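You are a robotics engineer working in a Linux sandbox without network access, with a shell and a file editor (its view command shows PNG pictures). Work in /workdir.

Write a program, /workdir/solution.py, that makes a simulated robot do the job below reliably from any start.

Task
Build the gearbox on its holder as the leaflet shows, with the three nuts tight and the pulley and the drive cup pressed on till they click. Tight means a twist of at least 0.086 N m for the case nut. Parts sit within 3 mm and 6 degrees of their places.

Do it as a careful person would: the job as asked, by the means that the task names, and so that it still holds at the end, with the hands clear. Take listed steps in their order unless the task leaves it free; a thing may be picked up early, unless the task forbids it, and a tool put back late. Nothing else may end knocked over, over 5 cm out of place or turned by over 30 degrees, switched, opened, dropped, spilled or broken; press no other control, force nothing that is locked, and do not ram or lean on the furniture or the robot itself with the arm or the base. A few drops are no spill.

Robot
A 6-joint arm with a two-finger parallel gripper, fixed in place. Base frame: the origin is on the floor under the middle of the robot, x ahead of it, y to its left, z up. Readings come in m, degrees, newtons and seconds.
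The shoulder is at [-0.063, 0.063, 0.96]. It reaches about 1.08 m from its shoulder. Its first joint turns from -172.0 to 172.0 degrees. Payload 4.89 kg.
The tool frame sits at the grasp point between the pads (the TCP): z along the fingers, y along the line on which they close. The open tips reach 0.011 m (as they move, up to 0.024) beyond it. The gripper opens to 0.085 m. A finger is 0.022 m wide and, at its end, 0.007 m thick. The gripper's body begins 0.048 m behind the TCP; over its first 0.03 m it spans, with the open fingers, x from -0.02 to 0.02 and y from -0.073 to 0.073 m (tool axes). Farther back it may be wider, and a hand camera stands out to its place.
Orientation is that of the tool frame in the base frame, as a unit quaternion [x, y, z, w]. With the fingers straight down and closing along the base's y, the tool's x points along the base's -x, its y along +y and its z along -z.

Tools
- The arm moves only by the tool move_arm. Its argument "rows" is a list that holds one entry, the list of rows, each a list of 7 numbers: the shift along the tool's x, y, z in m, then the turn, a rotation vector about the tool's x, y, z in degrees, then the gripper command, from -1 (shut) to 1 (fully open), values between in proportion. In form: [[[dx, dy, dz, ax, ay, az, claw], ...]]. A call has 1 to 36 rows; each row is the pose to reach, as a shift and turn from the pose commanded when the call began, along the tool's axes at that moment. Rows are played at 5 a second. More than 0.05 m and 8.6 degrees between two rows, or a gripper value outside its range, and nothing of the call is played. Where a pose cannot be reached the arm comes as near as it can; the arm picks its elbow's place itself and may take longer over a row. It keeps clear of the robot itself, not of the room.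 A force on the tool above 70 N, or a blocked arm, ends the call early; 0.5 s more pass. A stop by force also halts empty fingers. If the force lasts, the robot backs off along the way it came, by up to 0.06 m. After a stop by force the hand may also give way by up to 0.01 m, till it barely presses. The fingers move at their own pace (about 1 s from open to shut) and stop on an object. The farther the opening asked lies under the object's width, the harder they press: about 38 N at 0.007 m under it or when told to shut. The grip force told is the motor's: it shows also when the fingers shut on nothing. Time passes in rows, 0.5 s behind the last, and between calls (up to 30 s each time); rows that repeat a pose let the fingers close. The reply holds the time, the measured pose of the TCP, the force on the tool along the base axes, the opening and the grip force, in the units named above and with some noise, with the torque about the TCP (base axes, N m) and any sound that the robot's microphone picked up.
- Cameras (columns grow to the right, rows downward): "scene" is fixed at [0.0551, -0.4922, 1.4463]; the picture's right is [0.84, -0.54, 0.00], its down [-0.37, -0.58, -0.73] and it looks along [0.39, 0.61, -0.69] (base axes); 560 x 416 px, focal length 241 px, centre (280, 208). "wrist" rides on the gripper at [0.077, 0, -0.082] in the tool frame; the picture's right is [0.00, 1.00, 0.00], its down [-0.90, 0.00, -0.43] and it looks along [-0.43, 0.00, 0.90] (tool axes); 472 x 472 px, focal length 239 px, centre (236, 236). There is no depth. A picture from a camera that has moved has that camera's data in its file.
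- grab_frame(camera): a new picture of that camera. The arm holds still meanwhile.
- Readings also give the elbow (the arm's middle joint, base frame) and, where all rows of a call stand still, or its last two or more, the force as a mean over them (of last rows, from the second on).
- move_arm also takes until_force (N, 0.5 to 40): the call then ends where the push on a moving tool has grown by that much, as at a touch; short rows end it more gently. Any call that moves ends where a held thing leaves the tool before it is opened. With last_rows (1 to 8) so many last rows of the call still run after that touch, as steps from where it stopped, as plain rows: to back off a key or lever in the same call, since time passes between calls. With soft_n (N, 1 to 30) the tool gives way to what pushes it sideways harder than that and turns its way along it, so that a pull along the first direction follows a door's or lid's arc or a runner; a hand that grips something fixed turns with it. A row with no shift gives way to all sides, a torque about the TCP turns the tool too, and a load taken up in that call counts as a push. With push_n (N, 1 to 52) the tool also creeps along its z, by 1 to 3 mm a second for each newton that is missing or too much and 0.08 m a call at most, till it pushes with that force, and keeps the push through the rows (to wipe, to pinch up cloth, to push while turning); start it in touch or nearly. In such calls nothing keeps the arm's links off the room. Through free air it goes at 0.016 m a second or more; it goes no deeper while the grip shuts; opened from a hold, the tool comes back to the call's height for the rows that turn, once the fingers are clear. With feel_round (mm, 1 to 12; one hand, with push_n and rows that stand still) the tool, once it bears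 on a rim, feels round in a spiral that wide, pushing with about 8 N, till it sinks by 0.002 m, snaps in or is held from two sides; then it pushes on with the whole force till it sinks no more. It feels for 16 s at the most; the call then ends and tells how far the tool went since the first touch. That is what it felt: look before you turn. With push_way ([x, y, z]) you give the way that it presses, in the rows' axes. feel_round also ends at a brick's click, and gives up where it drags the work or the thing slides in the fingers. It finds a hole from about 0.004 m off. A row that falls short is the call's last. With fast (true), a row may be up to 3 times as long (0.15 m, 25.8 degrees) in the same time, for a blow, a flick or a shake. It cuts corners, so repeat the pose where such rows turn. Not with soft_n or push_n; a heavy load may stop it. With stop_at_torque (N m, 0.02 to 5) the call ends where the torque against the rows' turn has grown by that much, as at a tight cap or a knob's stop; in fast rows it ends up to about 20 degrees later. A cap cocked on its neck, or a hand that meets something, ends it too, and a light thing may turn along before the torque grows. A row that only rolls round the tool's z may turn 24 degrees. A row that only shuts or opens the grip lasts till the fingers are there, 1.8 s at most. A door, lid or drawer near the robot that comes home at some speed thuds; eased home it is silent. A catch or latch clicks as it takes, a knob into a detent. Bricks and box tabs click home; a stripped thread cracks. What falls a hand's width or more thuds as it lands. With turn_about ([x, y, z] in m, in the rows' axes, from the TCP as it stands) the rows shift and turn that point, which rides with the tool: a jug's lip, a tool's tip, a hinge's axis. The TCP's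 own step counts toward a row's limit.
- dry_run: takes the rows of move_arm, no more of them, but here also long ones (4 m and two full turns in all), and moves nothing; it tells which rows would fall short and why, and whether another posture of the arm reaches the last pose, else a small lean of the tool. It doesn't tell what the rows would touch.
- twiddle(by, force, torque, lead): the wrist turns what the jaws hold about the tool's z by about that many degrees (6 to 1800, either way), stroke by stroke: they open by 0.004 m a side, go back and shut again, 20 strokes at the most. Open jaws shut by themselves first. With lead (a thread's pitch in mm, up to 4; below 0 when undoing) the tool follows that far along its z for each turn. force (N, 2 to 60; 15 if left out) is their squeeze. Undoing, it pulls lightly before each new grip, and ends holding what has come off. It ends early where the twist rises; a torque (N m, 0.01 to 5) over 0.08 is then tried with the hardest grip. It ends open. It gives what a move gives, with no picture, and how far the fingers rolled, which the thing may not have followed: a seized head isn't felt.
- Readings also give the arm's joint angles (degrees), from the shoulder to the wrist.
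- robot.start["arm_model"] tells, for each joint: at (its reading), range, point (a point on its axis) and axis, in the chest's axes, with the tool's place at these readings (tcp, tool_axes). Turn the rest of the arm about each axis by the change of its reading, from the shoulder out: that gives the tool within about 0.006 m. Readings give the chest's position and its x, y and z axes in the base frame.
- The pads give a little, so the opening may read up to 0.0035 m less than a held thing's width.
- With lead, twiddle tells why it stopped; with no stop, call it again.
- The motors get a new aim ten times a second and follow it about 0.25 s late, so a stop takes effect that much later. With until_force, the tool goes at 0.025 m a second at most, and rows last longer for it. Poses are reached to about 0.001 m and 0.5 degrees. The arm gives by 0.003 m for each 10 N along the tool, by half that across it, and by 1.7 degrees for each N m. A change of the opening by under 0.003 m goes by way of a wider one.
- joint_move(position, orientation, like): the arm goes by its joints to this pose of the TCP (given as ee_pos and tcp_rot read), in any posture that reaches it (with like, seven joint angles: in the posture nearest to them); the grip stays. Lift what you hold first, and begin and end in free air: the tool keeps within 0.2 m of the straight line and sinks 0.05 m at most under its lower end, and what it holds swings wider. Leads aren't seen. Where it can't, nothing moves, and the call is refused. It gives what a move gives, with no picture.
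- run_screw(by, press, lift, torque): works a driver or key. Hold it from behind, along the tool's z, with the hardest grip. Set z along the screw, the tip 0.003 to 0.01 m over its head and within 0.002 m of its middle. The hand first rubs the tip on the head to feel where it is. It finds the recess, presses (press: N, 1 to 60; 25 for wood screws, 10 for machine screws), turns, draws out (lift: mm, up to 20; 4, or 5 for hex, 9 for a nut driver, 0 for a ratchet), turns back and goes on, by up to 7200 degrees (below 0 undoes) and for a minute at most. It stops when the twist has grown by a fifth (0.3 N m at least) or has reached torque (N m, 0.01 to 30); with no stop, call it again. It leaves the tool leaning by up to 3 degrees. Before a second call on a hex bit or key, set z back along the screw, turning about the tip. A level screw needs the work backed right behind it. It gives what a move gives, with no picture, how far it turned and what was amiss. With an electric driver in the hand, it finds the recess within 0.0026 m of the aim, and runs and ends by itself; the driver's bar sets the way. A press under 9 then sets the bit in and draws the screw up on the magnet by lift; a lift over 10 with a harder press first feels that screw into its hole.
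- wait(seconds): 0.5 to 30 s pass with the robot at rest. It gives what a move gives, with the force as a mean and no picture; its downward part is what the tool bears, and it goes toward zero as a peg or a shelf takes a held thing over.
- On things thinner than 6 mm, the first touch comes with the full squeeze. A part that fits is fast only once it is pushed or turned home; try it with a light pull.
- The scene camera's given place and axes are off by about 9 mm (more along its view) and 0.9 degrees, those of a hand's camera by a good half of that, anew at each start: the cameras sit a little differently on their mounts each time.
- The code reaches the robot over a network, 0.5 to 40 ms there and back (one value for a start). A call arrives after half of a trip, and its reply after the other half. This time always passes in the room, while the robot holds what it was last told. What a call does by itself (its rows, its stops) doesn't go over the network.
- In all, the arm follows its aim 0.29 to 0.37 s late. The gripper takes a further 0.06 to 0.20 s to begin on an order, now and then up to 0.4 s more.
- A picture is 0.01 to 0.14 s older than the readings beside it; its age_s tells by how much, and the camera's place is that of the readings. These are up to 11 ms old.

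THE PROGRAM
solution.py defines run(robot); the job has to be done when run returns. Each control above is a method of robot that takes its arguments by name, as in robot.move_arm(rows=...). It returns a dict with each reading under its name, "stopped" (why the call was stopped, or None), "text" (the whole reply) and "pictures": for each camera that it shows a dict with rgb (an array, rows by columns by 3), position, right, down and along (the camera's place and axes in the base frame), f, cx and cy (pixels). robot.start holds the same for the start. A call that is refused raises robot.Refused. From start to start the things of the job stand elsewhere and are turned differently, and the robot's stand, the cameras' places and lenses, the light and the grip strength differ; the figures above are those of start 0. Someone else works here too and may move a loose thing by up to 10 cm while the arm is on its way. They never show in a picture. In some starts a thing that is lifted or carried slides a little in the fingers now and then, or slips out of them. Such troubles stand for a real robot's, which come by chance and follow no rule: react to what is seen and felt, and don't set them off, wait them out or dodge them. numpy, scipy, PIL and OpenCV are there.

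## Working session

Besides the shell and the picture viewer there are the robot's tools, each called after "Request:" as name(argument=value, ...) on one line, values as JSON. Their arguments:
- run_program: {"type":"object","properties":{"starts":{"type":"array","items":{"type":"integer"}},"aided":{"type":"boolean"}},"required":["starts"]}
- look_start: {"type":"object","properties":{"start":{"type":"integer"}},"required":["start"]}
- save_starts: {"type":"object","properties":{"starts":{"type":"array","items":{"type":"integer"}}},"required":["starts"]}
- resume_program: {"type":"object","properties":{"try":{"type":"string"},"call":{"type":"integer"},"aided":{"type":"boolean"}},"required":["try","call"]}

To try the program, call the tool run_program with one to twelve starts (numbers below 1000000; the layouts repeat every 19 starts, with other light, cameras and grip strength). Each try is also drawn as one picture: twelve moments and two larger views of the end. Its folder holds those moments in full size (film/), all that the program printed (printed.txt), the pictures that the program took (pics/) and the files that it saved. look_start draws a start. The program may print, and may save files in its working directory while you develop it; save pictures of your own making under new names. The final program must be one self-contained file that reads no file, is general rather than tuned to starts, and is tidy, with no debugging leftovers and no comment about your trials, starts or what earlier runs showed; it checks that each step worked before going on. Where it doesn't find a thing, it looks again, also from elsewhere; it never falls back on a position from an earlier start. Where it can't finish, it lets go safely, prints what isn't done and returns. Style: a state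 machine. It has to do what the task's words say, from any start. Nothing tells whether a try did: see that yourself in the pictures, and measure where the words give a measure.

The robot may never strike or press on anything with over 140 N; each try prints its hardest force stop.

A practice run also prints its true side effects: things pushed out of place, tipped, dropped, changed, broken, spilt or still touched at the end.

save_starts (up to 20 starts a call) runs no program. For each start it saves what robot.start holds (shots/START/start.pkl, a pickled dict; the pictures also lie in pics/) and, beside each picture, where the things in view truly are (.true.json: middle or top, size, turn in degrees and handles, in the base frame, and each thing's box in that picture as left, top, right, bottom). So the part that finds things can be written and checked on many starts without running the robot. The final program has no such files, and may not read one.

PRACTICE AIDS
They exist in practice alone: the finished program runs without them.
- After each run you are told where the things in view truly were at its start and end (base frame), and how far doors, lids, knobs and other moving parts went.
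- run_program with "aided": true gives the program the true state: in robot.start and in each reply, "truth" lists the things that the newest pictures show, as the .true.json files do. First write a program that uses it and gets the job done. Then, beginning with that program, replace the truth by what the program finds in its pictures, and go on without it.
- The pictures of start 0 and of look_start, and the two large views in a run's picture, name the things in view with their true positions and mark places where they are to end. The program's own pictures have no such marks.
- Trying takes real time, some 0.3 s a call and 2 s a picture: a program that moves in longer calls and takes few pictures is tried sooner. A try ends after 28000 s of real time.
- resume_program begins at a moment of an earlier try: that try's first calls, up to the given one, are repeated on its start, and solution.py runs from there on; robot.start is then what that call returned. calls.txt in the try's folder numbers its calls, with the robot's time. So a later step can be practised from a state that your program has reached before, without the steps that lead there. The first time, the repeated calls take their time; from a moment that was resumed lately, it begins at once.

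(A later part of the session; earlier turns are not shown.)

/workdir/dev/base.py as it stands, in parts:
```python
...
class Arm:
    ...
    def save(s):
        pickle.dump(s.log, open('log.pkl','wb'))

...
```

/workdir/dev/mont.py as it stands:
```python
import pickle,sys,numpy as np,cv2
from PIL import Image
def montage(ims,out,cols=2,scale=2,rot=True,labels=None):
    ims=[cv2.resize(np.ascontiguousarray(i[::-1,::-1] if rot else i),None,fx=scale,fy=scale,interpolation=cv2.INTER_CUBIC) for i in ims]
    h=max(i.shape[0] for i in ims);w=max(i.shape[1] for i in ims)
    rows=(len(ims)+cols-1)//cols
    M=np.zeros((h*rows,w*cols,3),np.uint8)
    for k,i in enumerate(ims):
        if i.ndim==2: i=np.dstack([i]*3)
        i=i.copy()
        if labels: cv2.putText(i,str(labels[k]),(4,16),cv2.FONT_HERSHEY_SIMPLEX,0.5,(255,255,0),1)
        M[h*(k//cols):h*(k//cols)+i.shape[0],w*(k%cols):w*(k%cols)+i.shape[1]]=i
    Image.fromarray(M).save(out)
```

View /tmp/b.png

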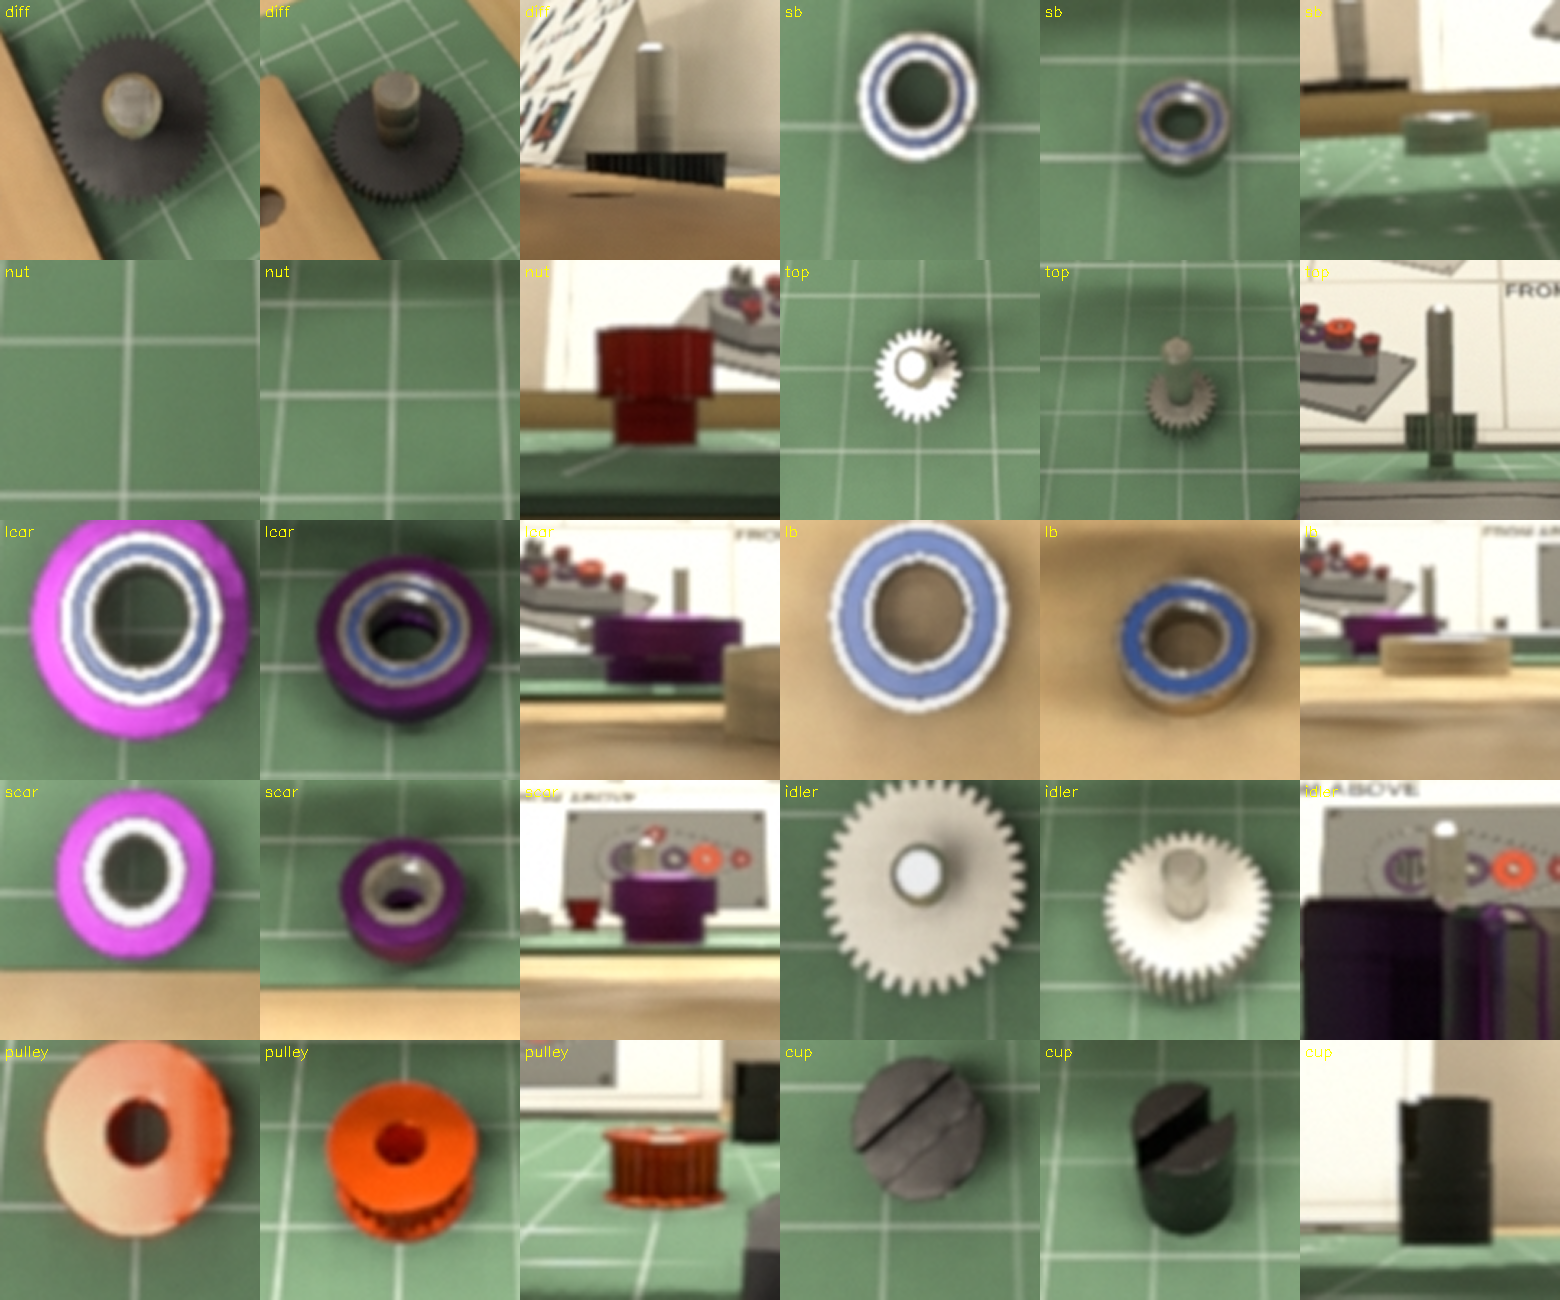

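```bash
cd /workdir; grep -n -v "None" runs/005_start0/printed.txt | head; python3 -c "
import sys;sys.path.insert(0,'dev')
from mont import *; from geo import *
L=pickle.load(open('runs/005_start0/log.pkl','rb'))
for l in L:
    print(l['tag'],[(t['centre']) for t in l['truth'] if t['name']=='case nut' and t['centre'][1]>0.3],[(t['centre']) for t in l['truth'] if t['name']=='lower gear case'], np.round(l['pic']['position'],3), l['pic']['age_s'])
" | sed -n 10,26p; sed -n 14,36p runs/005_start0/printed.txt
```

```text
cal [[0.58, 0.447, 0.75]] [[0.552, 0.575, 0.762]] [0.452 0.309 0.86 ] 0.04
cal [[0.58, 0.447, 0.75]] [[0.552, 0.575, 0.762]] [0.587 0.31  0.93 ] 0.045
cal [[0.58, 0.447, 0.75]] [[0.552, 0.575, 0.762]] [0.424 0.309 0.781] 0.03
lower [] [[0.552, 0.575, 0.762]] [0.551 0.575 0.89 ] 0.035
lower [] [[0.552, 0.575, 0.762]] [0.551 0.518 0.89 ] 0.026
lower [[0.58, 0.447, 0.75]] [[0.552, 0.575, 0.762]] [0.551 0.416 0.776] 0.044
diff [] [[0.552, 0.575, 0.762]] [0.723 0.53  0.891] 0.022
diff [] [[0.552, 0.575, 0.762]] [0.695 0.48  0.892] 0.047
diff [] [[0.552, 0.575, 0.762]] [0.655 0.41  0.76 ] 0.051
sb [[0.58, 0.447, 0.75]] [[0.552, 0.575, 0.762]] [0.584 0.494 0.855] 0.021
sb [[0.58, 0.447, 0.75]] [[0.552, 0.575, 0.762]] [0.527 0.494 0.854] 0.046
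sb [[0.54, 0.447, 0.749]] [[0.545, 0.575, 0.763]] [0.449 0.497 0.752] 0.04
nut [[0.54, 0.447, 0.75]] [[0.543, 0.574, 0.762]] [0.576 0.443 0.859] 0.042
nut [[0.54, 0.447, 0.75]] [[0.543, 0.574, 0.762]] [0.52  0.443 0.859] 0.033
nut [[0.54, 0.447, 0.75]] [[0.543, 0.574, 0.762]] [0.439 0.443 0.746] 0.028
top [] [[0.543, 0.574, 0.762]] [0.698 0.326 0.89 ] 0.029
top [] [[0.543, 0.574, 0.762]] [0.641 0.326 0.891] 0.031
go [0.6326 0.31   0.8277] [0.6327, 0.3103, 0.828] [0.0, 0.985, 0.0, -0.172] [-0.5, 0.3, -0.3] 0.085 None
go [0.537  0.31   0.7886] [0.537, 0.3103, 0.7886] [-0.002, 0.906, 0.0, 0.423] [-1.4, -0.1, -0.9] 0.085 None
go [0.537 0.31  0.86 ] [0.5368, 0.3093, 0.8596] [-0.002, 0.906, -0.001, 0.423] [-0.9, 0.2, 0.3] 0.085 None
go [0.552 0.575 0.86 ] [0.5526, 0.5757, 0.8598] [0.707, -0.707, 0.0, 0.001] [-0.3, -0.4, 0.1] 0.085 None
go [0.552 0.652 0.81 ] [0.5517, 0.6522, 0.8099] [-0.707, 0.708, 0.001, -0.001] [1.0, -0.1, 0.4] 0.085 None
go [0.552 0.595 0.81 ] [0.5519, 0.5953, 0.8091] [-0.707, 0.708, 0.0, 0.0] [0.0, -0.5, -0.6] 0.085 None
go [0.552  0.5282 0.7863] [0.5517, 0.5281, 0.7868] [-0.636, 0.636, 0.309, 0.31] [-0.2, -0.2, 0.3] 0.085 None
go [0.552  0.5282 0.86  ] [0.5519, 0.5281, 0.8602] [-0.635, 0.637, 0.309, 0.31] [0.3, 0.0, -0.8] 0.085 None
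go [0.727 0.533 0.86 ] [0.727, 0.5318, 0.8595] [-0.499, 0.866, 0.0, -0.001] [0.9, 0.2, -0.6] 0.085 None
go [0.7655 0.5997 0.81  ] [0.7635, 0.5974, 0.811] [-0.499, 0.866, 0.0, 0.003] [0.9, -0.4, -0.5] 0.085 None
go [0.737  0.5503 0.81  ] [0.7344, 0.547, 0.8117] [-0.499, 0.866, 0.001, 0.003] [-0.1, -0.1, -0.5] 0.085 None
go [0.7135 0.5095 0.7709] [0.7113, 0.5068, 0.7719] [-0.448, 0.779, 0.218, 0.38] [0.5, -0.9, 0.1] 0.085 None
go [0.7135 0.5095 0.86  ] [0.7111, 0.5066, 0.8611] [-0.448, 0.779, 0.218, 0.38] [0.4, 0.1, 0.4] 0.085 None
go [0.587 0.498 0.86 ] [0.5842, 0.4954, 0.8614] [-0.001, 1.0, 0.002, 0.003] [-0.8, -0.4, 0.1] 0.085 None
go [0.664 0.498 0.774] [0.6623, 0.4951, 0.7747] [-0.002, 1.0, 0.002, 0.003] [-0.1, -0.3, -0.7] 0.085 None
go [0.607 0.498 0.774] [0.6053, 0.4948, 0.7744] [-0.002, 1.0, 0.002, 0.003] [0.4, 0.6, -0.6] 0.085 None
go [0.5599 0.498  0.7519] [0.5618, 0.4951, 0.7624] [0.019, 0.901, 0.015, 0.433] [10.8, -0.1, 20.9] 0.085 None
go [0.5599 0.498  0.86  ] [0.557, 0.4952, 0.8602] [0.001, 0.899, 0.001, 0.438] [0.0, 0.2, -0.2] 0.085 None
go [0.58  0.447 0.86 ] [0.5771, 0.4447, 0.8607] [0.002, 1.0, 0.002, 0.003] [-0.1, -0.4, 0.3] 0.085 None
go [0.657 0.447 0.778] [0.6545, 0.4439, 0.7783] [0.002, 1.0, 0.002, 0.003] [0.7, 0.9, -0.9] 0.085 None
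go [0.6   0.447 0.778] [0.5983, 0.4443, 0.7786] [0.002, 1.0, 0.003, 0.004] [-0.3, -0.6, 0.3] 0.085 None
go [0.5529 0.447  0.7559] [0.551, 0.444, 0.7572] [0.001, 0.898, 0.0, 0.44] [0.7, -1.4, 2.5] 0.085 None
go [0.5529 0.447  0.86  ] [0.5498, 0.444, 0.86] [0.001, 0.898, 0.0, 0.44] [0.4, 0.9, -0.6] 0.085 None
```

```bash
cd /workdir; cat > dev/cal0.py <<'EOF'
import sys;sys.path.insert(0,'dev')
from mont import *
from scipy.optimize import least_squares
from scipy.spatial.transform import Rotation as Rot
from scipy.ndimage import map_coordinates, gaussian_filter
def cam(p,d):
    R=np.stack([p['right'],p['down'],p['along']],1); U,_,V=np.linalg.svd(R); R=U@V
    return R@Rot.from_rotvec(d[3:6]).as_matrix(), p['position']+R@d[:3]
def proj(p,d,X):
    R,t=cam(p,d); Y=(np.asarray(X)-t)@R
    xy=Y[...,:2]/Y[...,2:]
    k=d[6] if len(d)>6 else 0; fs=d[7] if len(d)>7 else 0
    xy=xy*(1+k*(xy**2).sum(-1,keepdims=True))
    return xy*p['f']*(1+fs)+[p['cx']-0.5,p['cy']-0.5]
def ortho(p,d,c,z,w,h,res=0.00025,yaw=0):
    # picture: columns along -y, rows along -x
    a,b=np.meshgrid(np.arange(-w/2,w/2,res),np.arange(-h/2,h/2,res))
    cs,sn=np.cos(np.radians(yaw)),np.sin(np.radians(yaw))
    X=np.stack([c[0]+a*cs+b*sn,c[1]+a*sn-b*cs,np.full(a.shape,z)],-1)
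    uv=proj(p,d,X).astype(np.float32)
    return cv2.remap(p['rgb'],uv[...,0],uv[...,1],cv2.INTER_CUBIC)
if __name__=='__main__':
    L=pickle.load(open('runs/005_start0/log.pkl','rb'))
    C=[l['pic'] for l in L if l['tag']=='cal']
    # holder model: x(3)=cx,cy,yaw ; L,W,ztop
    def hold(x):
        s=np.linspace(-.46,.46,30); o=np.ones(30)*.5
        P=np.concatenate([np.c_[s,o],np.c_[s,-o],np.c_[o,s],np.c_[-o,s]])*x[3:5]
        N=np.concatenate([np.c_[0*s,2*o],np.c_[0*s,-2*o],np.c_[2*o,0*s],np.c_[-2*o,0*s]])
        R=np.array([[np.cos(x[2]),-np.sin(x[2])],[np.sin(x[2]),np.cos(x[2])]])
        return np.c_[P@R.T+x[:2],np.full(120,x[5])],np.c_[N@R.T,np.zeros(120)]
    def grid(g):
        # g: x0,y0,yaw,z,pitch
        i,j=np.meshgrid(np.arange(-6,7),np.arange(-10,11)); i=i.ravel();j=j.ravel()
        P=np.r_[np.c_[i,j+.5],np.c_[i+.5,j]]*g[4]; N=np.r_[np.tile([1,0],(len(i),1)),np.tile([0,1],(len(i),1))]
        R=np.array([[np.cos(g[2]),-np.sin(g[2])],[np.sin(g[2]),np.cos(g[2])]])
        return np.c_[P@R.T+g[:2],np.full(len(P),g[3])],np.c_[N@R.T,np.zeros(len(P))]
    x=np.array([0.585,0.31,-np.pi/2,0.145,0.085,0.75]); d=np.zeros(8)
    def green(im):
        im=im.astype(float)+5; return np.log(im[...,1]/im[...,0])
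    G=[gaussian_filter(green(p['rgb']),0.7) for p in C]
    for rng in [22,14,8,4,3,2]:
        obs=[]
        X,N=hold(x)
        for p,g in zip(C,G):
            uv=proj(p,d,X); T=np.cross(N,[0,0,1]); t=proj(p,d,X+T*1e-4)-uv; n=np.c_[t[:,1],-t[:,0]]; n/=np.linalg.norm(n,axis=1)[:,None]
            n*=np.sign(((proj(p,d,X+N*1e-4)-uv)*n).sum(1))[:,None]
            s=np.arange(-rng,rng+.01,.25); S=uv[:,None]+s[None,:,None]*n[:,None]
            v=map_coordinates(g,[S[...,1],S[...,0]],order=1); gr=np.gradient(v,axis=1)
            k=gr.argmax(1); ok=(gr.max(1)>0.012)&(uv[:,1]<290)&(uv.min(1)>5)&(uv[:,0]<467)
            face=((cam(p,d)[1]-X)*N).sum(1)>0
            obs.append((p,ok,uv+s[k][:,None]*n,n,face))
        def res(v):
            X,N=hold(v[:6]); r=[]
            for p,ok,m,n,face in obs:
                Y=X.copy(); Y[face,2]=0.742
                r.append(((proj(p,np.r_[v[6:],0,0],Y)-m)*n).sum(1)[ok])
            return np.concatenate(r)
        o=least_squares(res,np.r_[x,d[:6]],loss='cauchy',f_scale=max(rng/6,.4),x_scale=1e-3)
        x=o.x[:6]; d[:6]=o.x[6:]; print(rng,np.round(x,4),np.round(d*1000,2),np.median(abs(o.fun)),len(o.fun))
    # grid
    W=[gaussian_filter(p['rgb'][...,0].astype(float),.7) for p in C]; W=[w-gaussian_filter(w,3) for w in W]
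    best=[]
    def gscore(g):
        X,N=grid(g); return sum(map_coordinates(w,proj(p,d,X)[:,::-1].T,order=1).clip(0,10).sum() for p,w in zip(C[:9],W))
    g=np.array([0.58,0.3,0,0.742,0.02])
    for k in (0,1):
        sc=[]
        for o in np.arange(0,0.02,0.0004):
            h=g.copy();h[k]+=o; sc.append((gscore(h),h[k]))
        g[k]=max(sc)[1]
    print(g)
    for it,rng in enumerate([3,2,1.5,1.5]):
        obs=[];X,N=grid(g)
        for p,w,gg in zip(C,W,G):
            uv=proj(p,d,X); T=np.cross(N,[0,0,1]); t=proj(p,d,X+T*1e-4)-uv; n=np.c_[t[:,1],-t[:,0]]; n/=np.linalg.norm(n,axis=1)[:,None]
            s=np.arange(-rng,rng+.01,.05); S=uv[:,None]+s[None,:,None]*n[:,None]
            v=map_coordinates(w,[S[...,1],S[...,0]],order=3); k=v.argmax(1)
            ok=(v.max(1)>4)&(k>0)&(k<len(s)-1)&(uv.min(1)>5)&(uv.max(1)<467)&(map_coordinates(gg,uv[:,::-1].T,order=1)>0.08)&(((X-cam(p,d)[1])@cam(p,d)[0][:,2])>0.02)
            obs.append((p,ok,uv+s[k][:,None]*n,n))
        def res(v):
            X,N=grid(v[:5]); dd=v[5:].copy()
            if it<3: dd[6:]=0
            return np.concatenate([((proj(p,dd,X)-m)*n).sum(1)[ok] for p,ok,m,n in obs])
        o=least_squares(res,np.r_[g,d],loss='cauchy',f_scale=.3,x_scale=1e-3)
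        g=o.x[:5]; d=o.x[5:]; print(rng,np.round(g,5),np.round(d*1000,2),np.median(abs(o.fun)),len(o.fun))
        if it==2: np.save('dev/d0.npy',d[:6])
EOF
python3 dev/cal0.py
```

```text
22 [ 0.5824  0.3096 -1.5702  0.1495  0.0836  0.7479] [-2.91 -3.92 -6.29 -8.61  3.6  -0.35  0.    0.  ] 0.26141998257632215 1303
14 [ 0.5823  0.3096 -1.5698  0.1498  0.0838  0.7481] [-3.05 -3.56 -6.74 -7.41  4.41 -0.63  0.    0.  ] 0.23497565811969146 1331
8 [ 0.5823  0.3096 -1.5693  0.1503  0.0841  0.7485] [-3.06 -2.86 -7.65 -5.16  4.51 -1.07  0.    0.  ] 0.22323408660075833 1327
4 [ 0.5823  0.3096 -1.5696  0.1508  0.0844  0.7487] [-3.01 -2.49 -8.49 -4.3   4.12 -0.98  0.    0.  ] 0.2267976884702608 1321
3 [ 0.5823  0.3096 -1.5703  0.1508  0.0844  0.7486] [-3.01 -2.59 -8.35 -4.64  3.97 -0.22  0.    0.  ] 0.24217261423882303 1321
2 [ 0.5823  0.3096 -1.5695  0.1507  0.0843  0.7486] [-3.03 -2.55 -8.25 -4.38  4.2  -0.89  0.    0.  ] 0.24537804305975347 1321
[0.592  0.3196 0.     0.742  0.02  ]
3 [5.9199e-01 3.1961e-01 7.1000e-04 7.4172e-01 2.0050e-02] [-3.62 -2.26 -9.26 -5.15  6.38 -2.28  0.    0.  ] 0.9525741659654886 2421
2 [0.59208 0.31952 0.00093 0.74211 0.02017] [ -4.19  -1.23 -10.82  -0.52   9.13  -2.77   0.     0.  ] 0.7839814924991602 1707
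1.5 [ 5.9216e-01  3.1945e-01 -1.1000e-04  7.4204e-01  2.0090e-02] [ -4.23  -1.31 -10.24  -0.84   9.55  -3.01   0.     0.  ] 0.6432246613438485 1300
1.5 [0.59206 0.31954 0.00109 0.74224 0.02012] [-5.11 -1.07 -9.82  0.17 14.49 -4.06  1.56 -6.75] 0.6678937322275789 1191
```

```bash
cd /workdir; python3 -c "
import sys;sys.path.insert(0,'dev')
from cal0 import *
L=pickle.load(open('runs/005_start0/log.pkl','rb'))
C=[l['pic'] for l in L if l['tag']=='cal']
d=np.array([-3.03,-2.55,-8.25,-4.38,4.2,-0.89])/1000
montage([ortho(C[i],d,[0.5823,0.3096],0.742,0.32,0.24,0.0005,-90) for i in (0,2,5,8)],'/tmp/a.png',2,1,rot=False)
"
```

```text
(no output)
```

View /tmp/a.png

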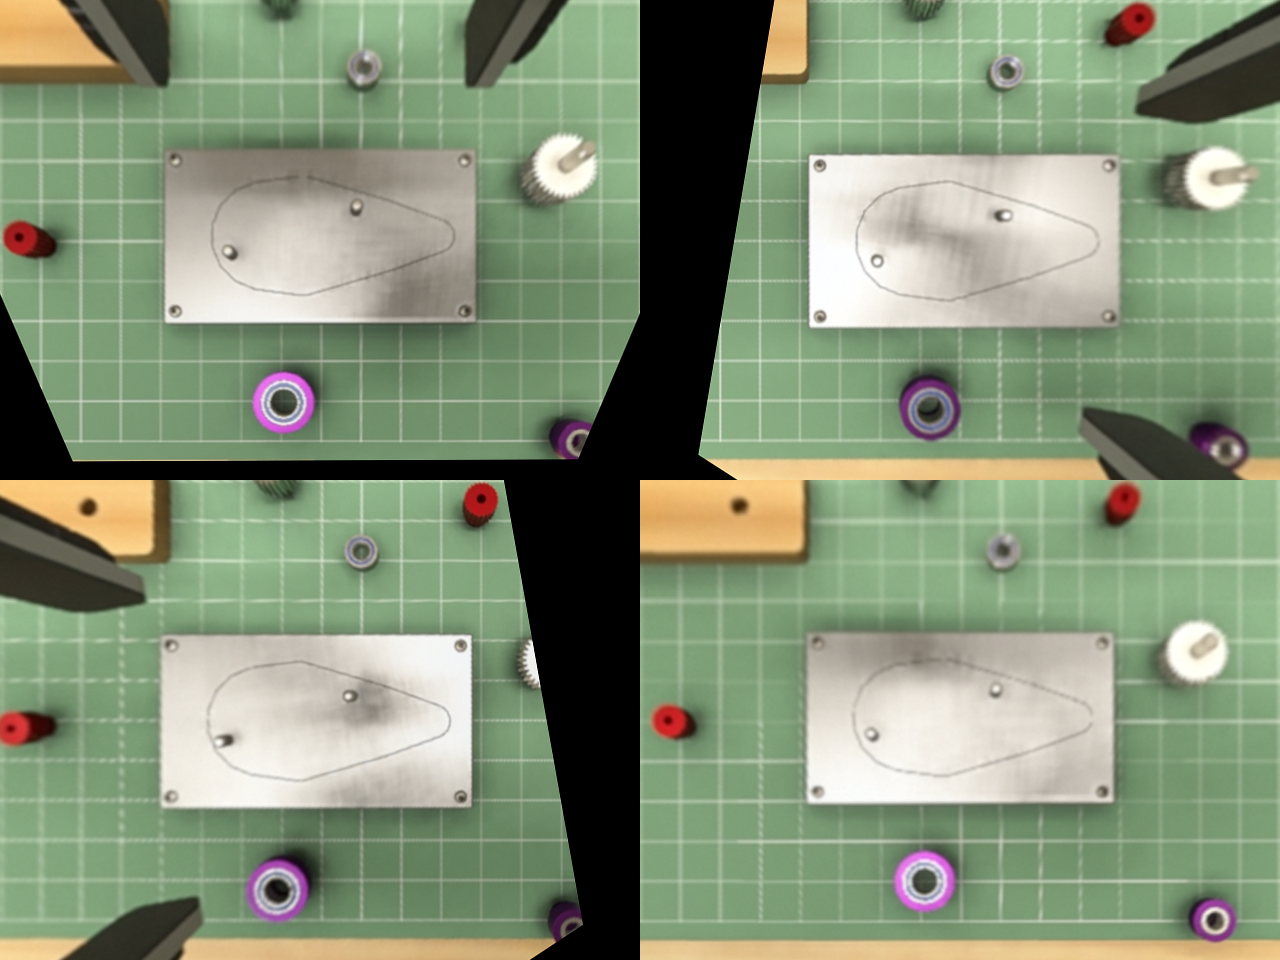

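```bash
cd /workdir; python3 - <<'EOF'
s=open('dev/cal0.py').read()
s=s.replace("""    print(g)
""","""    g[:2]=x[:2]
""")
open('dev/cal0.py','w').write(s)
EOF
python3 dev/cal0.py | tail -4
python3 -c "
import sys;sys.path.insert(0,'dev')
from cal0 import *
L=pickle.load(open('runs/005_start0/log.pkl','rb'))
C=[l['pic'] for l in L if l['tag']=='cal']
d=np.load('dev/d0.npy')
def gridlines(im,res,w,h):
    im=im.copy()
    for k in np.arange(-100,101,10):
        u=int(round((k/1000+w/2)/res)); v=int(round((h/2-k/1000)/res))
        if 0<=u<im.shape[1]: im[::6,u]=[255,0,0] if k==0 else [0,255,255]
        if 0<=v<im.shape[0]: im[v,::6]=[255,0,0] if k==0 else [0,255,255]
    return im
A=np.mean([ortho(C[i],d,[0.5823,0.3096],0.750,0.16,0.09,0.0001,-90) for i in range(8)],0).astype(np.uint8)
lo=[l['pic'] for l in L if l['tag']=='lower']
B=ortho(lo[0],d,[0.552,0.575],0.750,0.16,0.07,0.0001,-7)
M=np.vstack([gridlines(A,.0001,.16,.09),gridlines((255*(B/255.)**0.6).astype(np.uint8),.0001,.16,.07)])
Image.fromarray(M).save('/tmp/a.png')
"
```

```text
3 [0.58217 0.30949 0.00114 0.74115 0.02   ] [-2.76 -2.64 -7.57 -4.86  3.22 -2.26  0.    0.  ] 0.1652104492466907 2928
2 [0.58217 0.30949 0.00131 0.74113 0.02001] [-2.76 -2.63 -7.57 -4.79  3.25 -2.43  0.    0.  ] 0.15288345529700095 2897
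1.5 [0.58217 0.30949 0.00134 0.74112 0.02001] [-2.77 -2.63 -7.58 -4.79  3.27 -2.45  0.    0.  ] 0.15071647414529377 2879
1.5 [0.58216 0.30949 0.00136 0.74125 0.02004] [-2.78 -2.51 -7.57 -4.65  3.31 -2.45 -1.2  -1.93] 0.15905061010314187 2879
```

View /tmp/a.png

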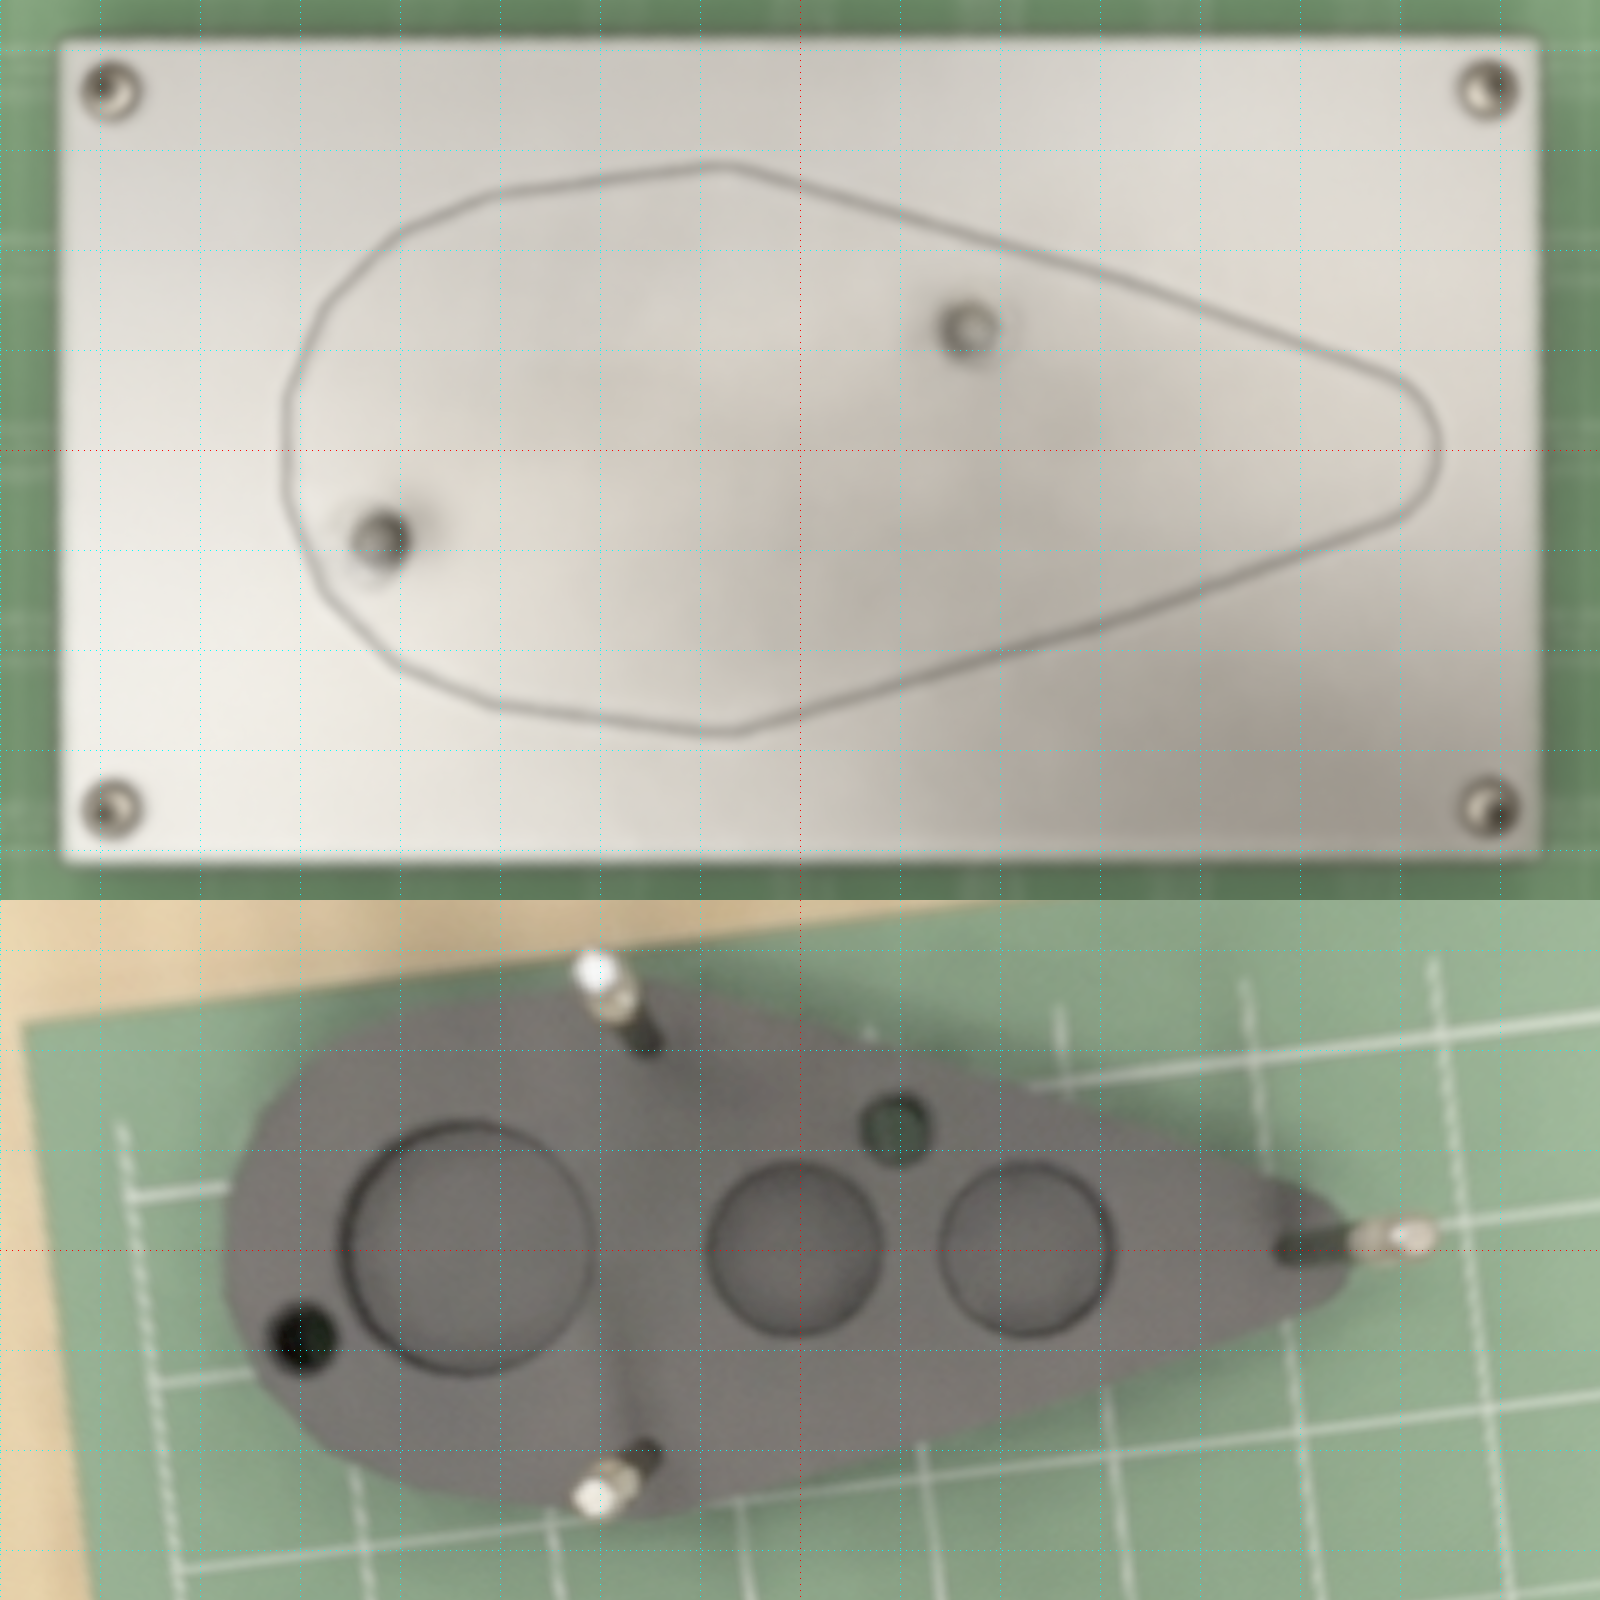

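```bash
cd /workdir; python3 -c "
import sys;sys.path.insert(0,'dev')
from cal0 import *
L=pickle.load(open('runs/005_start0/log.pkl','rb'))
L4=pickle.load(open('runs/004_start0/log.pkl','rb'))
d=np.load('dev/d0.npy'); d[1]+=0.0008*0.43; d[2]-=0.0008*0.9; np.save('dev/d1.npy',d)
things = {'diff':[0.727,0.533,0.765,60],'top':[0.701,0.329,0.765,0],'idler':[0.612,0.2,0.758,0],'cup':[0.695,0.084,0.755,0],'nut':[0.54,0.447,0.75,0],'sb':[0.587,0.498,0.746,0],'lcar':[0.504,0.327,0.748,0],'lb':[0.419,0.307,0.744,0],'scar':[0.485,0.188,0.748,0],'pulley':[0.592,0.109,0.748,0]}
def vert(p,c,yaw,w,z0,z1,res):
    a,z=np.meshgrid(np.arange(-w/2,w/2,res),np.arange(z1,z0,-res))
    s,cs=np.sin(np.radians(yaw)),np.cos(np.radians(yaw))
    X=np.stack([c[0]+a*s,c[1]-a*cs,z],-1); uv=proj(p,d,X).astype(np.float32)
    im=cv2.remap(p['rgb'],uv[...,0],uv[...,1],cv2.INTER_CUBIC); im=(255*(im/255.)**0.6).astype(np.uint8)
    for k in np.arange(-60,61,5):
        u=int(round((k/1000+w/2)/res)); v=int(round((z1-0.742-k/1000)/res))
        if 0<=u<im.shape[1]: im[::5,u]=[255,0,0] if k==0 else [0,200,255]
        if 0<=v<im.shape[0]: im[v,::5]=[255,0,0] if k==0 else [0,200,255]
    return im
ims=[]
for k,t in things.items():
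    p=[l['pic'] for l in L if l['tag']==k][2]
    ims.append(vert(p,t,t[3],0.04,0.737,0.792 if k in('diff','top','idler','cup') else 0.762,0.0001))
top=np.hstack([i[:550,:400] for i in ims[:4]]); 
r2=np.hstack([i[:250,:400] for i in ims[4:8]]); r3=np.hstack([i[:250,:400] for i in ims[8:]]+[ims[8][:250,:400]*0]*2)
p=[l['pic'] for l in L if l['tag']=='lower'][2]
r3[:,800:]=0
lo=vert(p,[0.552,0.575],83,0.16,0.737,0.792,0.0001)[:550,:1600]
Image.fromarray(np.vstack([top,r2,r3,lo])).save('/tmp/a.png')
"
```

```text
(no output)
```

View /tmp/a.png

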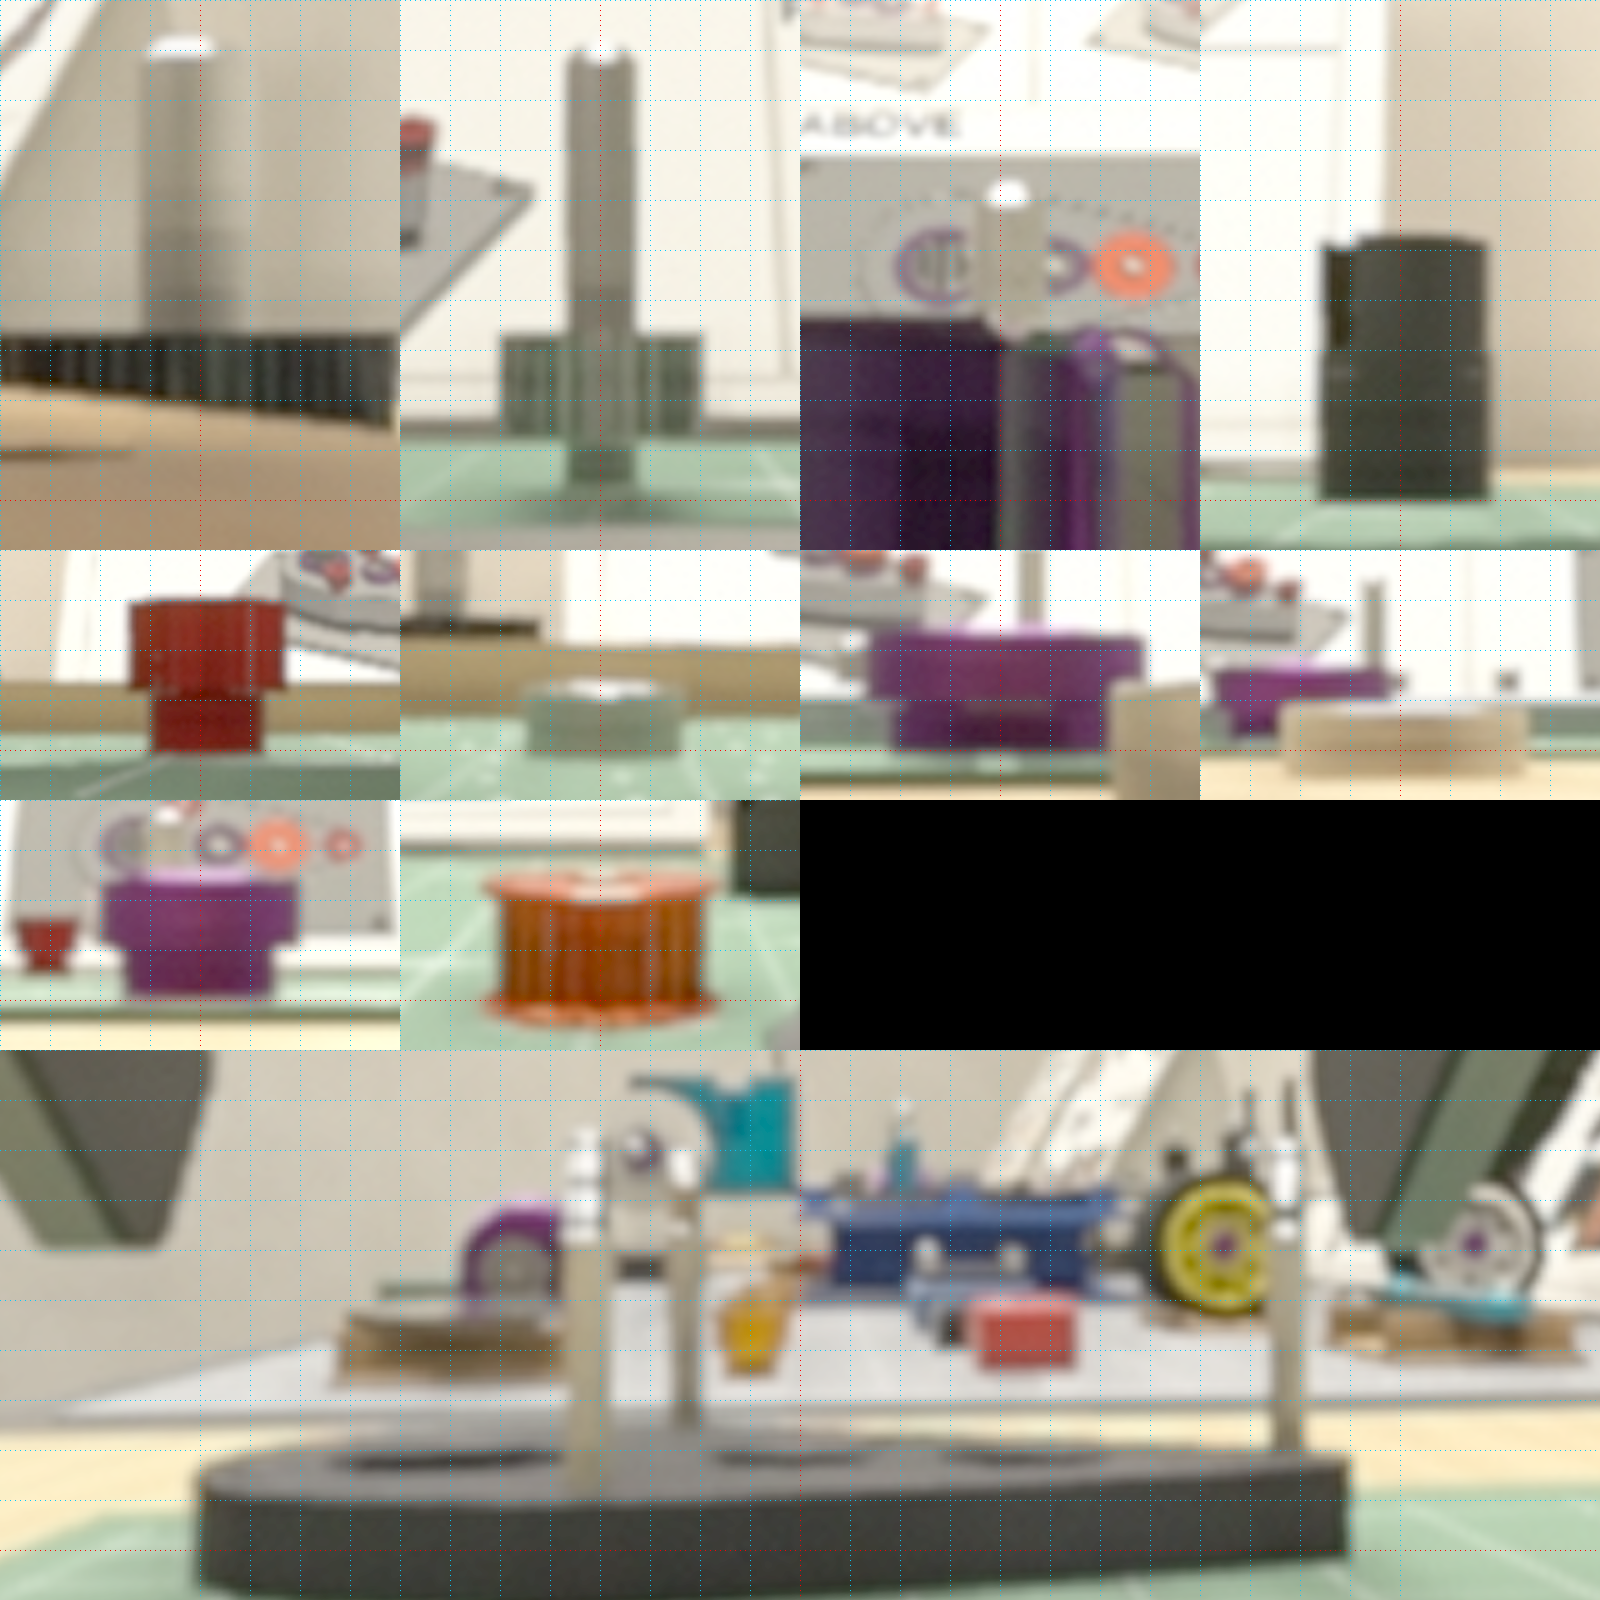

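```bash
cd /workdir; cat > dev/dims.py <<'EOF'
import sys;sys.path.insert(0,'dev')
from cal0 import *
L=pickle.load(open('runs/005_start0/log.pkl','rb')); L4=pickle.load(open('runs/004_start0/log.pkl','rb'))
d=np.load('dev/d1.npy')
def grads(p):
    im=gaussian_filter(p['rgb'].astype(float),(0.5,0.5,0)); return im
def match(p,X,T,rng):
    im=p.setdefault('sm',grads(p))
    uv=proj(p,d,X); t=proj(p,d,X+T*1e-4)-uv; n=np.c_[t[:,1],-t[:,0]]; n/=np.linalg.norm(n,axis=1)[:,None]
    s=np.arange(-rng,rng+.01,.1); S=uv[:,None]+s[None,:,None]*n[:,None]
    v=np.stack([map_coordinates(im[...,c],[S[...,1],S[...,0]],order=3) for c in range(3)],-1)
    g=np.linalg.norm(np.gradient(v,axis=1),axis=2)*10; k=g.argmax(1)
    return (g.max(1)>4)&(k>0)&(k<len(s)-1),uv+s[k][:,None]*n,n
def circle(P,c,z,r,fixz=True,rngs=(3,2,1.5)):
    a=np.linspace(0,2*np.pi,48,endpoint=False); U=np.c_[np.cos(a),np.sin(a),0*a]; T=np.c_[-np.sin(a),np.cos(a),0*a]
    x=np.r_[c,r,z]
    mk=lambda x: np.array([x[0],x[1],z if fixz else x[3]])+x[2]*U
    for rng in rngs:
        O=[(p,)+match(p,mk(x),T,rng) for p in P]
        o=least_squares(lambda x:np.concatenate([((proj(p,d,mk(x))-m)*n).sum(1)[ok] for p,ok,m,n in O]),x,loss='cauchy',f_scale=.3,x_scale=1e-3); x=o.x
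    return x,np.median(abs(o.fun)),len(o.fun)
def views(tag): return [l['pic'] for l in L if l['tag']==tag][:2]+[l['pic'] for l in L4 if l['tag']==tag][:2]
def rot(a): a=np.radians(a); return np.array([[np.cos(a),-np.sin(a)],[np.sin(a),np.cos(a)]])
if __name__=='__main__':
    print('lower'); P=views('lower'); c=np.array([0.552,0.575]); R=rot(-7); out=[]
    for u,v,r in [(-33,0,12.7),(-.5,0,8.7),(22.5,0,8.7),(-49.2,-8.9,3.6),(9.6,12,3.6)]:
        x,e,n=circle(P,c+R@[u/1e3,v/1e3],0.751,r/1e3,False); x2,e,n=circle(P,x[:2],0.751,x[2]); out.append(x2); print(np.round(x*1e3,2),np.round(x2*1e3,2),round(e,2),n)
    out=np.array(out); ax=out[2,:2]-out[0,:2]; R=rot(np.degrees(np.arctan2(ax[1],ax[0]))); print(np.degrees(np.arctan2(ax[1],ax[0])),np.round((out[:,:2]-out[0,:2])@R*1e3,2))
    lo=(out[0,:2],np.degrees(np.arctan2(ax[1],ax[0])))
    print('upper'); P=[l['pic'] for l in L4 if l['tag']=='upper']; c=np.array([0.454,0.082]); R=rot(157); out=[]
    for u,v,r in [(-32,0,12),(0,0,8.5),(23,0,8.5),(-14.5,20.7,2.8),(-14.5,-20.7,2.8),(49.5,0,2.8)]:
        x,e,n=circle(P,c+R@[u/1e3,v/1e3],0.7635,r/1e3,False,(4,3,2,1.5)); out.append(x); print(np.round(x*1e3,2),round(e,2),n)
    out=np.array(out); ax=out[5,:2]-out[0,:2]; R=rot(np.degrees(np.arctan2(ax[1],ax[0]))); print(np.round((out[:,:2]-out[0,:2])@R*1e3,2))
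    for tag,c,z,rs in [('sb',(.587,.498),.749,[8,4]),('lb',(.419,.307),.747,[12,5.6]),('lcar',(.504,.327),.754,[14.3,10.5,6]),('scar',(.485,.188),.754,[10.2,6.5,4.2]),('pulley',(.592,.109),.755,[12,4]),('idler',(.612,.2),.7585,[12.5]),('top',(.701,.329),.7585,[9]),('diff',(.727,.533),.7585,[19]),('cup',(.695,.084),.768,[8.5])]:
        for r in rs:
            x,e,n=circle(views(tag),c,z,r/1e3,False,(2,1.5,1.5)); print(tag,np.round(x*1e3,2),round(e,2),n)
    C=[l['pic'] for l in L if l['tag']=='cal'][:9]
    for u,v in [(68.7,36),(68.7,-36),(-68.7,36),(-68.7,-36)]:
        x,e,n=circle(C,np.array([.5822,.3095])+rot(-90)@[u/1e3,v/1e3],0.750,.003,False,(2,1.5)); print('screw',np.round((x[:2]-[.5822,.3095])@rot(-90)*1e3,2),np.round(x[2:]*1e3,2),e)
    def gl(im,w,h,res=.0001):
        im=(255*(im/255.)**0.7).astype(np.uint8)
        for k in np.arange(-100,101,10):
            u=int(round((k/1000+w/2)/res)); v=int(round((h/2-k/1000)/res))
            if 0<=u<im.shape[1]: im[::6,u]=[255,0,0] if k==0 else [0,255,255]
            if 0<=v<im.shape[0]: im[v,::6]=[255,0,0] if k==0 else [0,255,255]
        return im
    A=np.median([ortho(p,d,lo[0]+rot(lo[1])@[.03,0],.751,.13,.065,.0001,lo[1]) for p in views('lower')],0)
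    yaw=np.degrees(np.arctan2(ax[1],ax[0]))
    B=ortho(P[0],d,out[0,:2]+rot(yaw)@[.03,0],.7635,.13,.065,.0001,yaw)
    Image.fromarray(np.vstack([gl(A,.13,.065),gl(B,.13,.065)])).save('/tmp/a.png')
EOF
python3 dev/dims.py
```

```text
lower
[518.87 579.15  12.98 750.78] [518.89 579.12  12.97 751.  ] 0.16 187
[551.45 575.1    8.96 750.69] [551.43 575.05   8.94 751.  ] 0.15 190
[574.56 572.26   8.96 750.38] [574.45 572.2    8.93 751.  ] 0.2 188
[501.71 572.19   3.66 751.51] [501.61 572.19   3.67 751.  ] 0.29 192
[562.86 585.78   3.55 751.18] [562.89 585.82   3.56 751.  ] 0.3 192
-7.101302208231775 [[ 0.000e+00  0.000e+00]
 [ 3.280e+01 -1.000e-02]
 [ 5.599e+01 -0.000e+00]
 [-1.629e+01 -9.020e+00]
 [ 4.284e+01  1.208e+01]]
upper
[483.1   68.79  12.22 763.06] 0.2 94
[452.35  81.62   8.25 762.74] 0.25 96
[431.21  90.77   8.19 761.9 ] 0.27 87
[458.36  56.93   2.2  762.48] 0.17 96
[474.08  94.58   2.35 763.51] 0.19 96
[407.48 100.82   2.28 760.81] 0.2 96
[[ 0.000e+00  0.000e+00]
 [ 3.332e+01  1.800e-01]
 [ 5.635e+01 -1.000e-02]
 [ 1.815e+01  2.057e+01]
 [ 1.837e+01 -2.023e+01]
 [ 8.213e+01  0.000e+00]]
sb [586.02 497.8    7.96 747.76] 0.19 180
sb [585.94 497.78   4.17 748.24] 0.28 165
lb [418.65 306.49  11.95 745.96] 0.26 157
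lb [418.57 306.39   6.23 746.27] 0.24 192
lcar [503.06 326.6   14.06 753.58] 0.2 114
lcar [504.79 326.86  10.92 750.91] 0.23 102
lcar [502.86 326.37   6.26 755.54] 0.17 103
scar [484.33 188.03  10.03 753.46] 0.2 190
scar [484.33 188.05   6.53 753.66] 0.21 190
scar [484.23 187.99   4.43 754.16] 0.2 174
pulley [591.15 108.98  11.86 753.97] 0.29 191
pulley [590.92 108.99   4.03 754.92] 0.22 192
idler [611.03 199.08  13.   759.14] 0.23 92
top [700.27 328.55   9.74 757.86] 0.49 135
diff [726.51 533.    19.   759.02] 0.54 133
cup [694.81  83.54   8.66 766.91] 0.3 169
screw [68.96 36.18] [  3.04 749.63] 0.12798732110225047
screw [ 68.88 -35.77] [  2.99 750.11] 0.2255559426641935
screw [-69.22  35.97] [  3.05 749.78] 0.17658431089684956
screw [-69.19 -36.03] [  3.05 749.66] 0.16080841685250136
```

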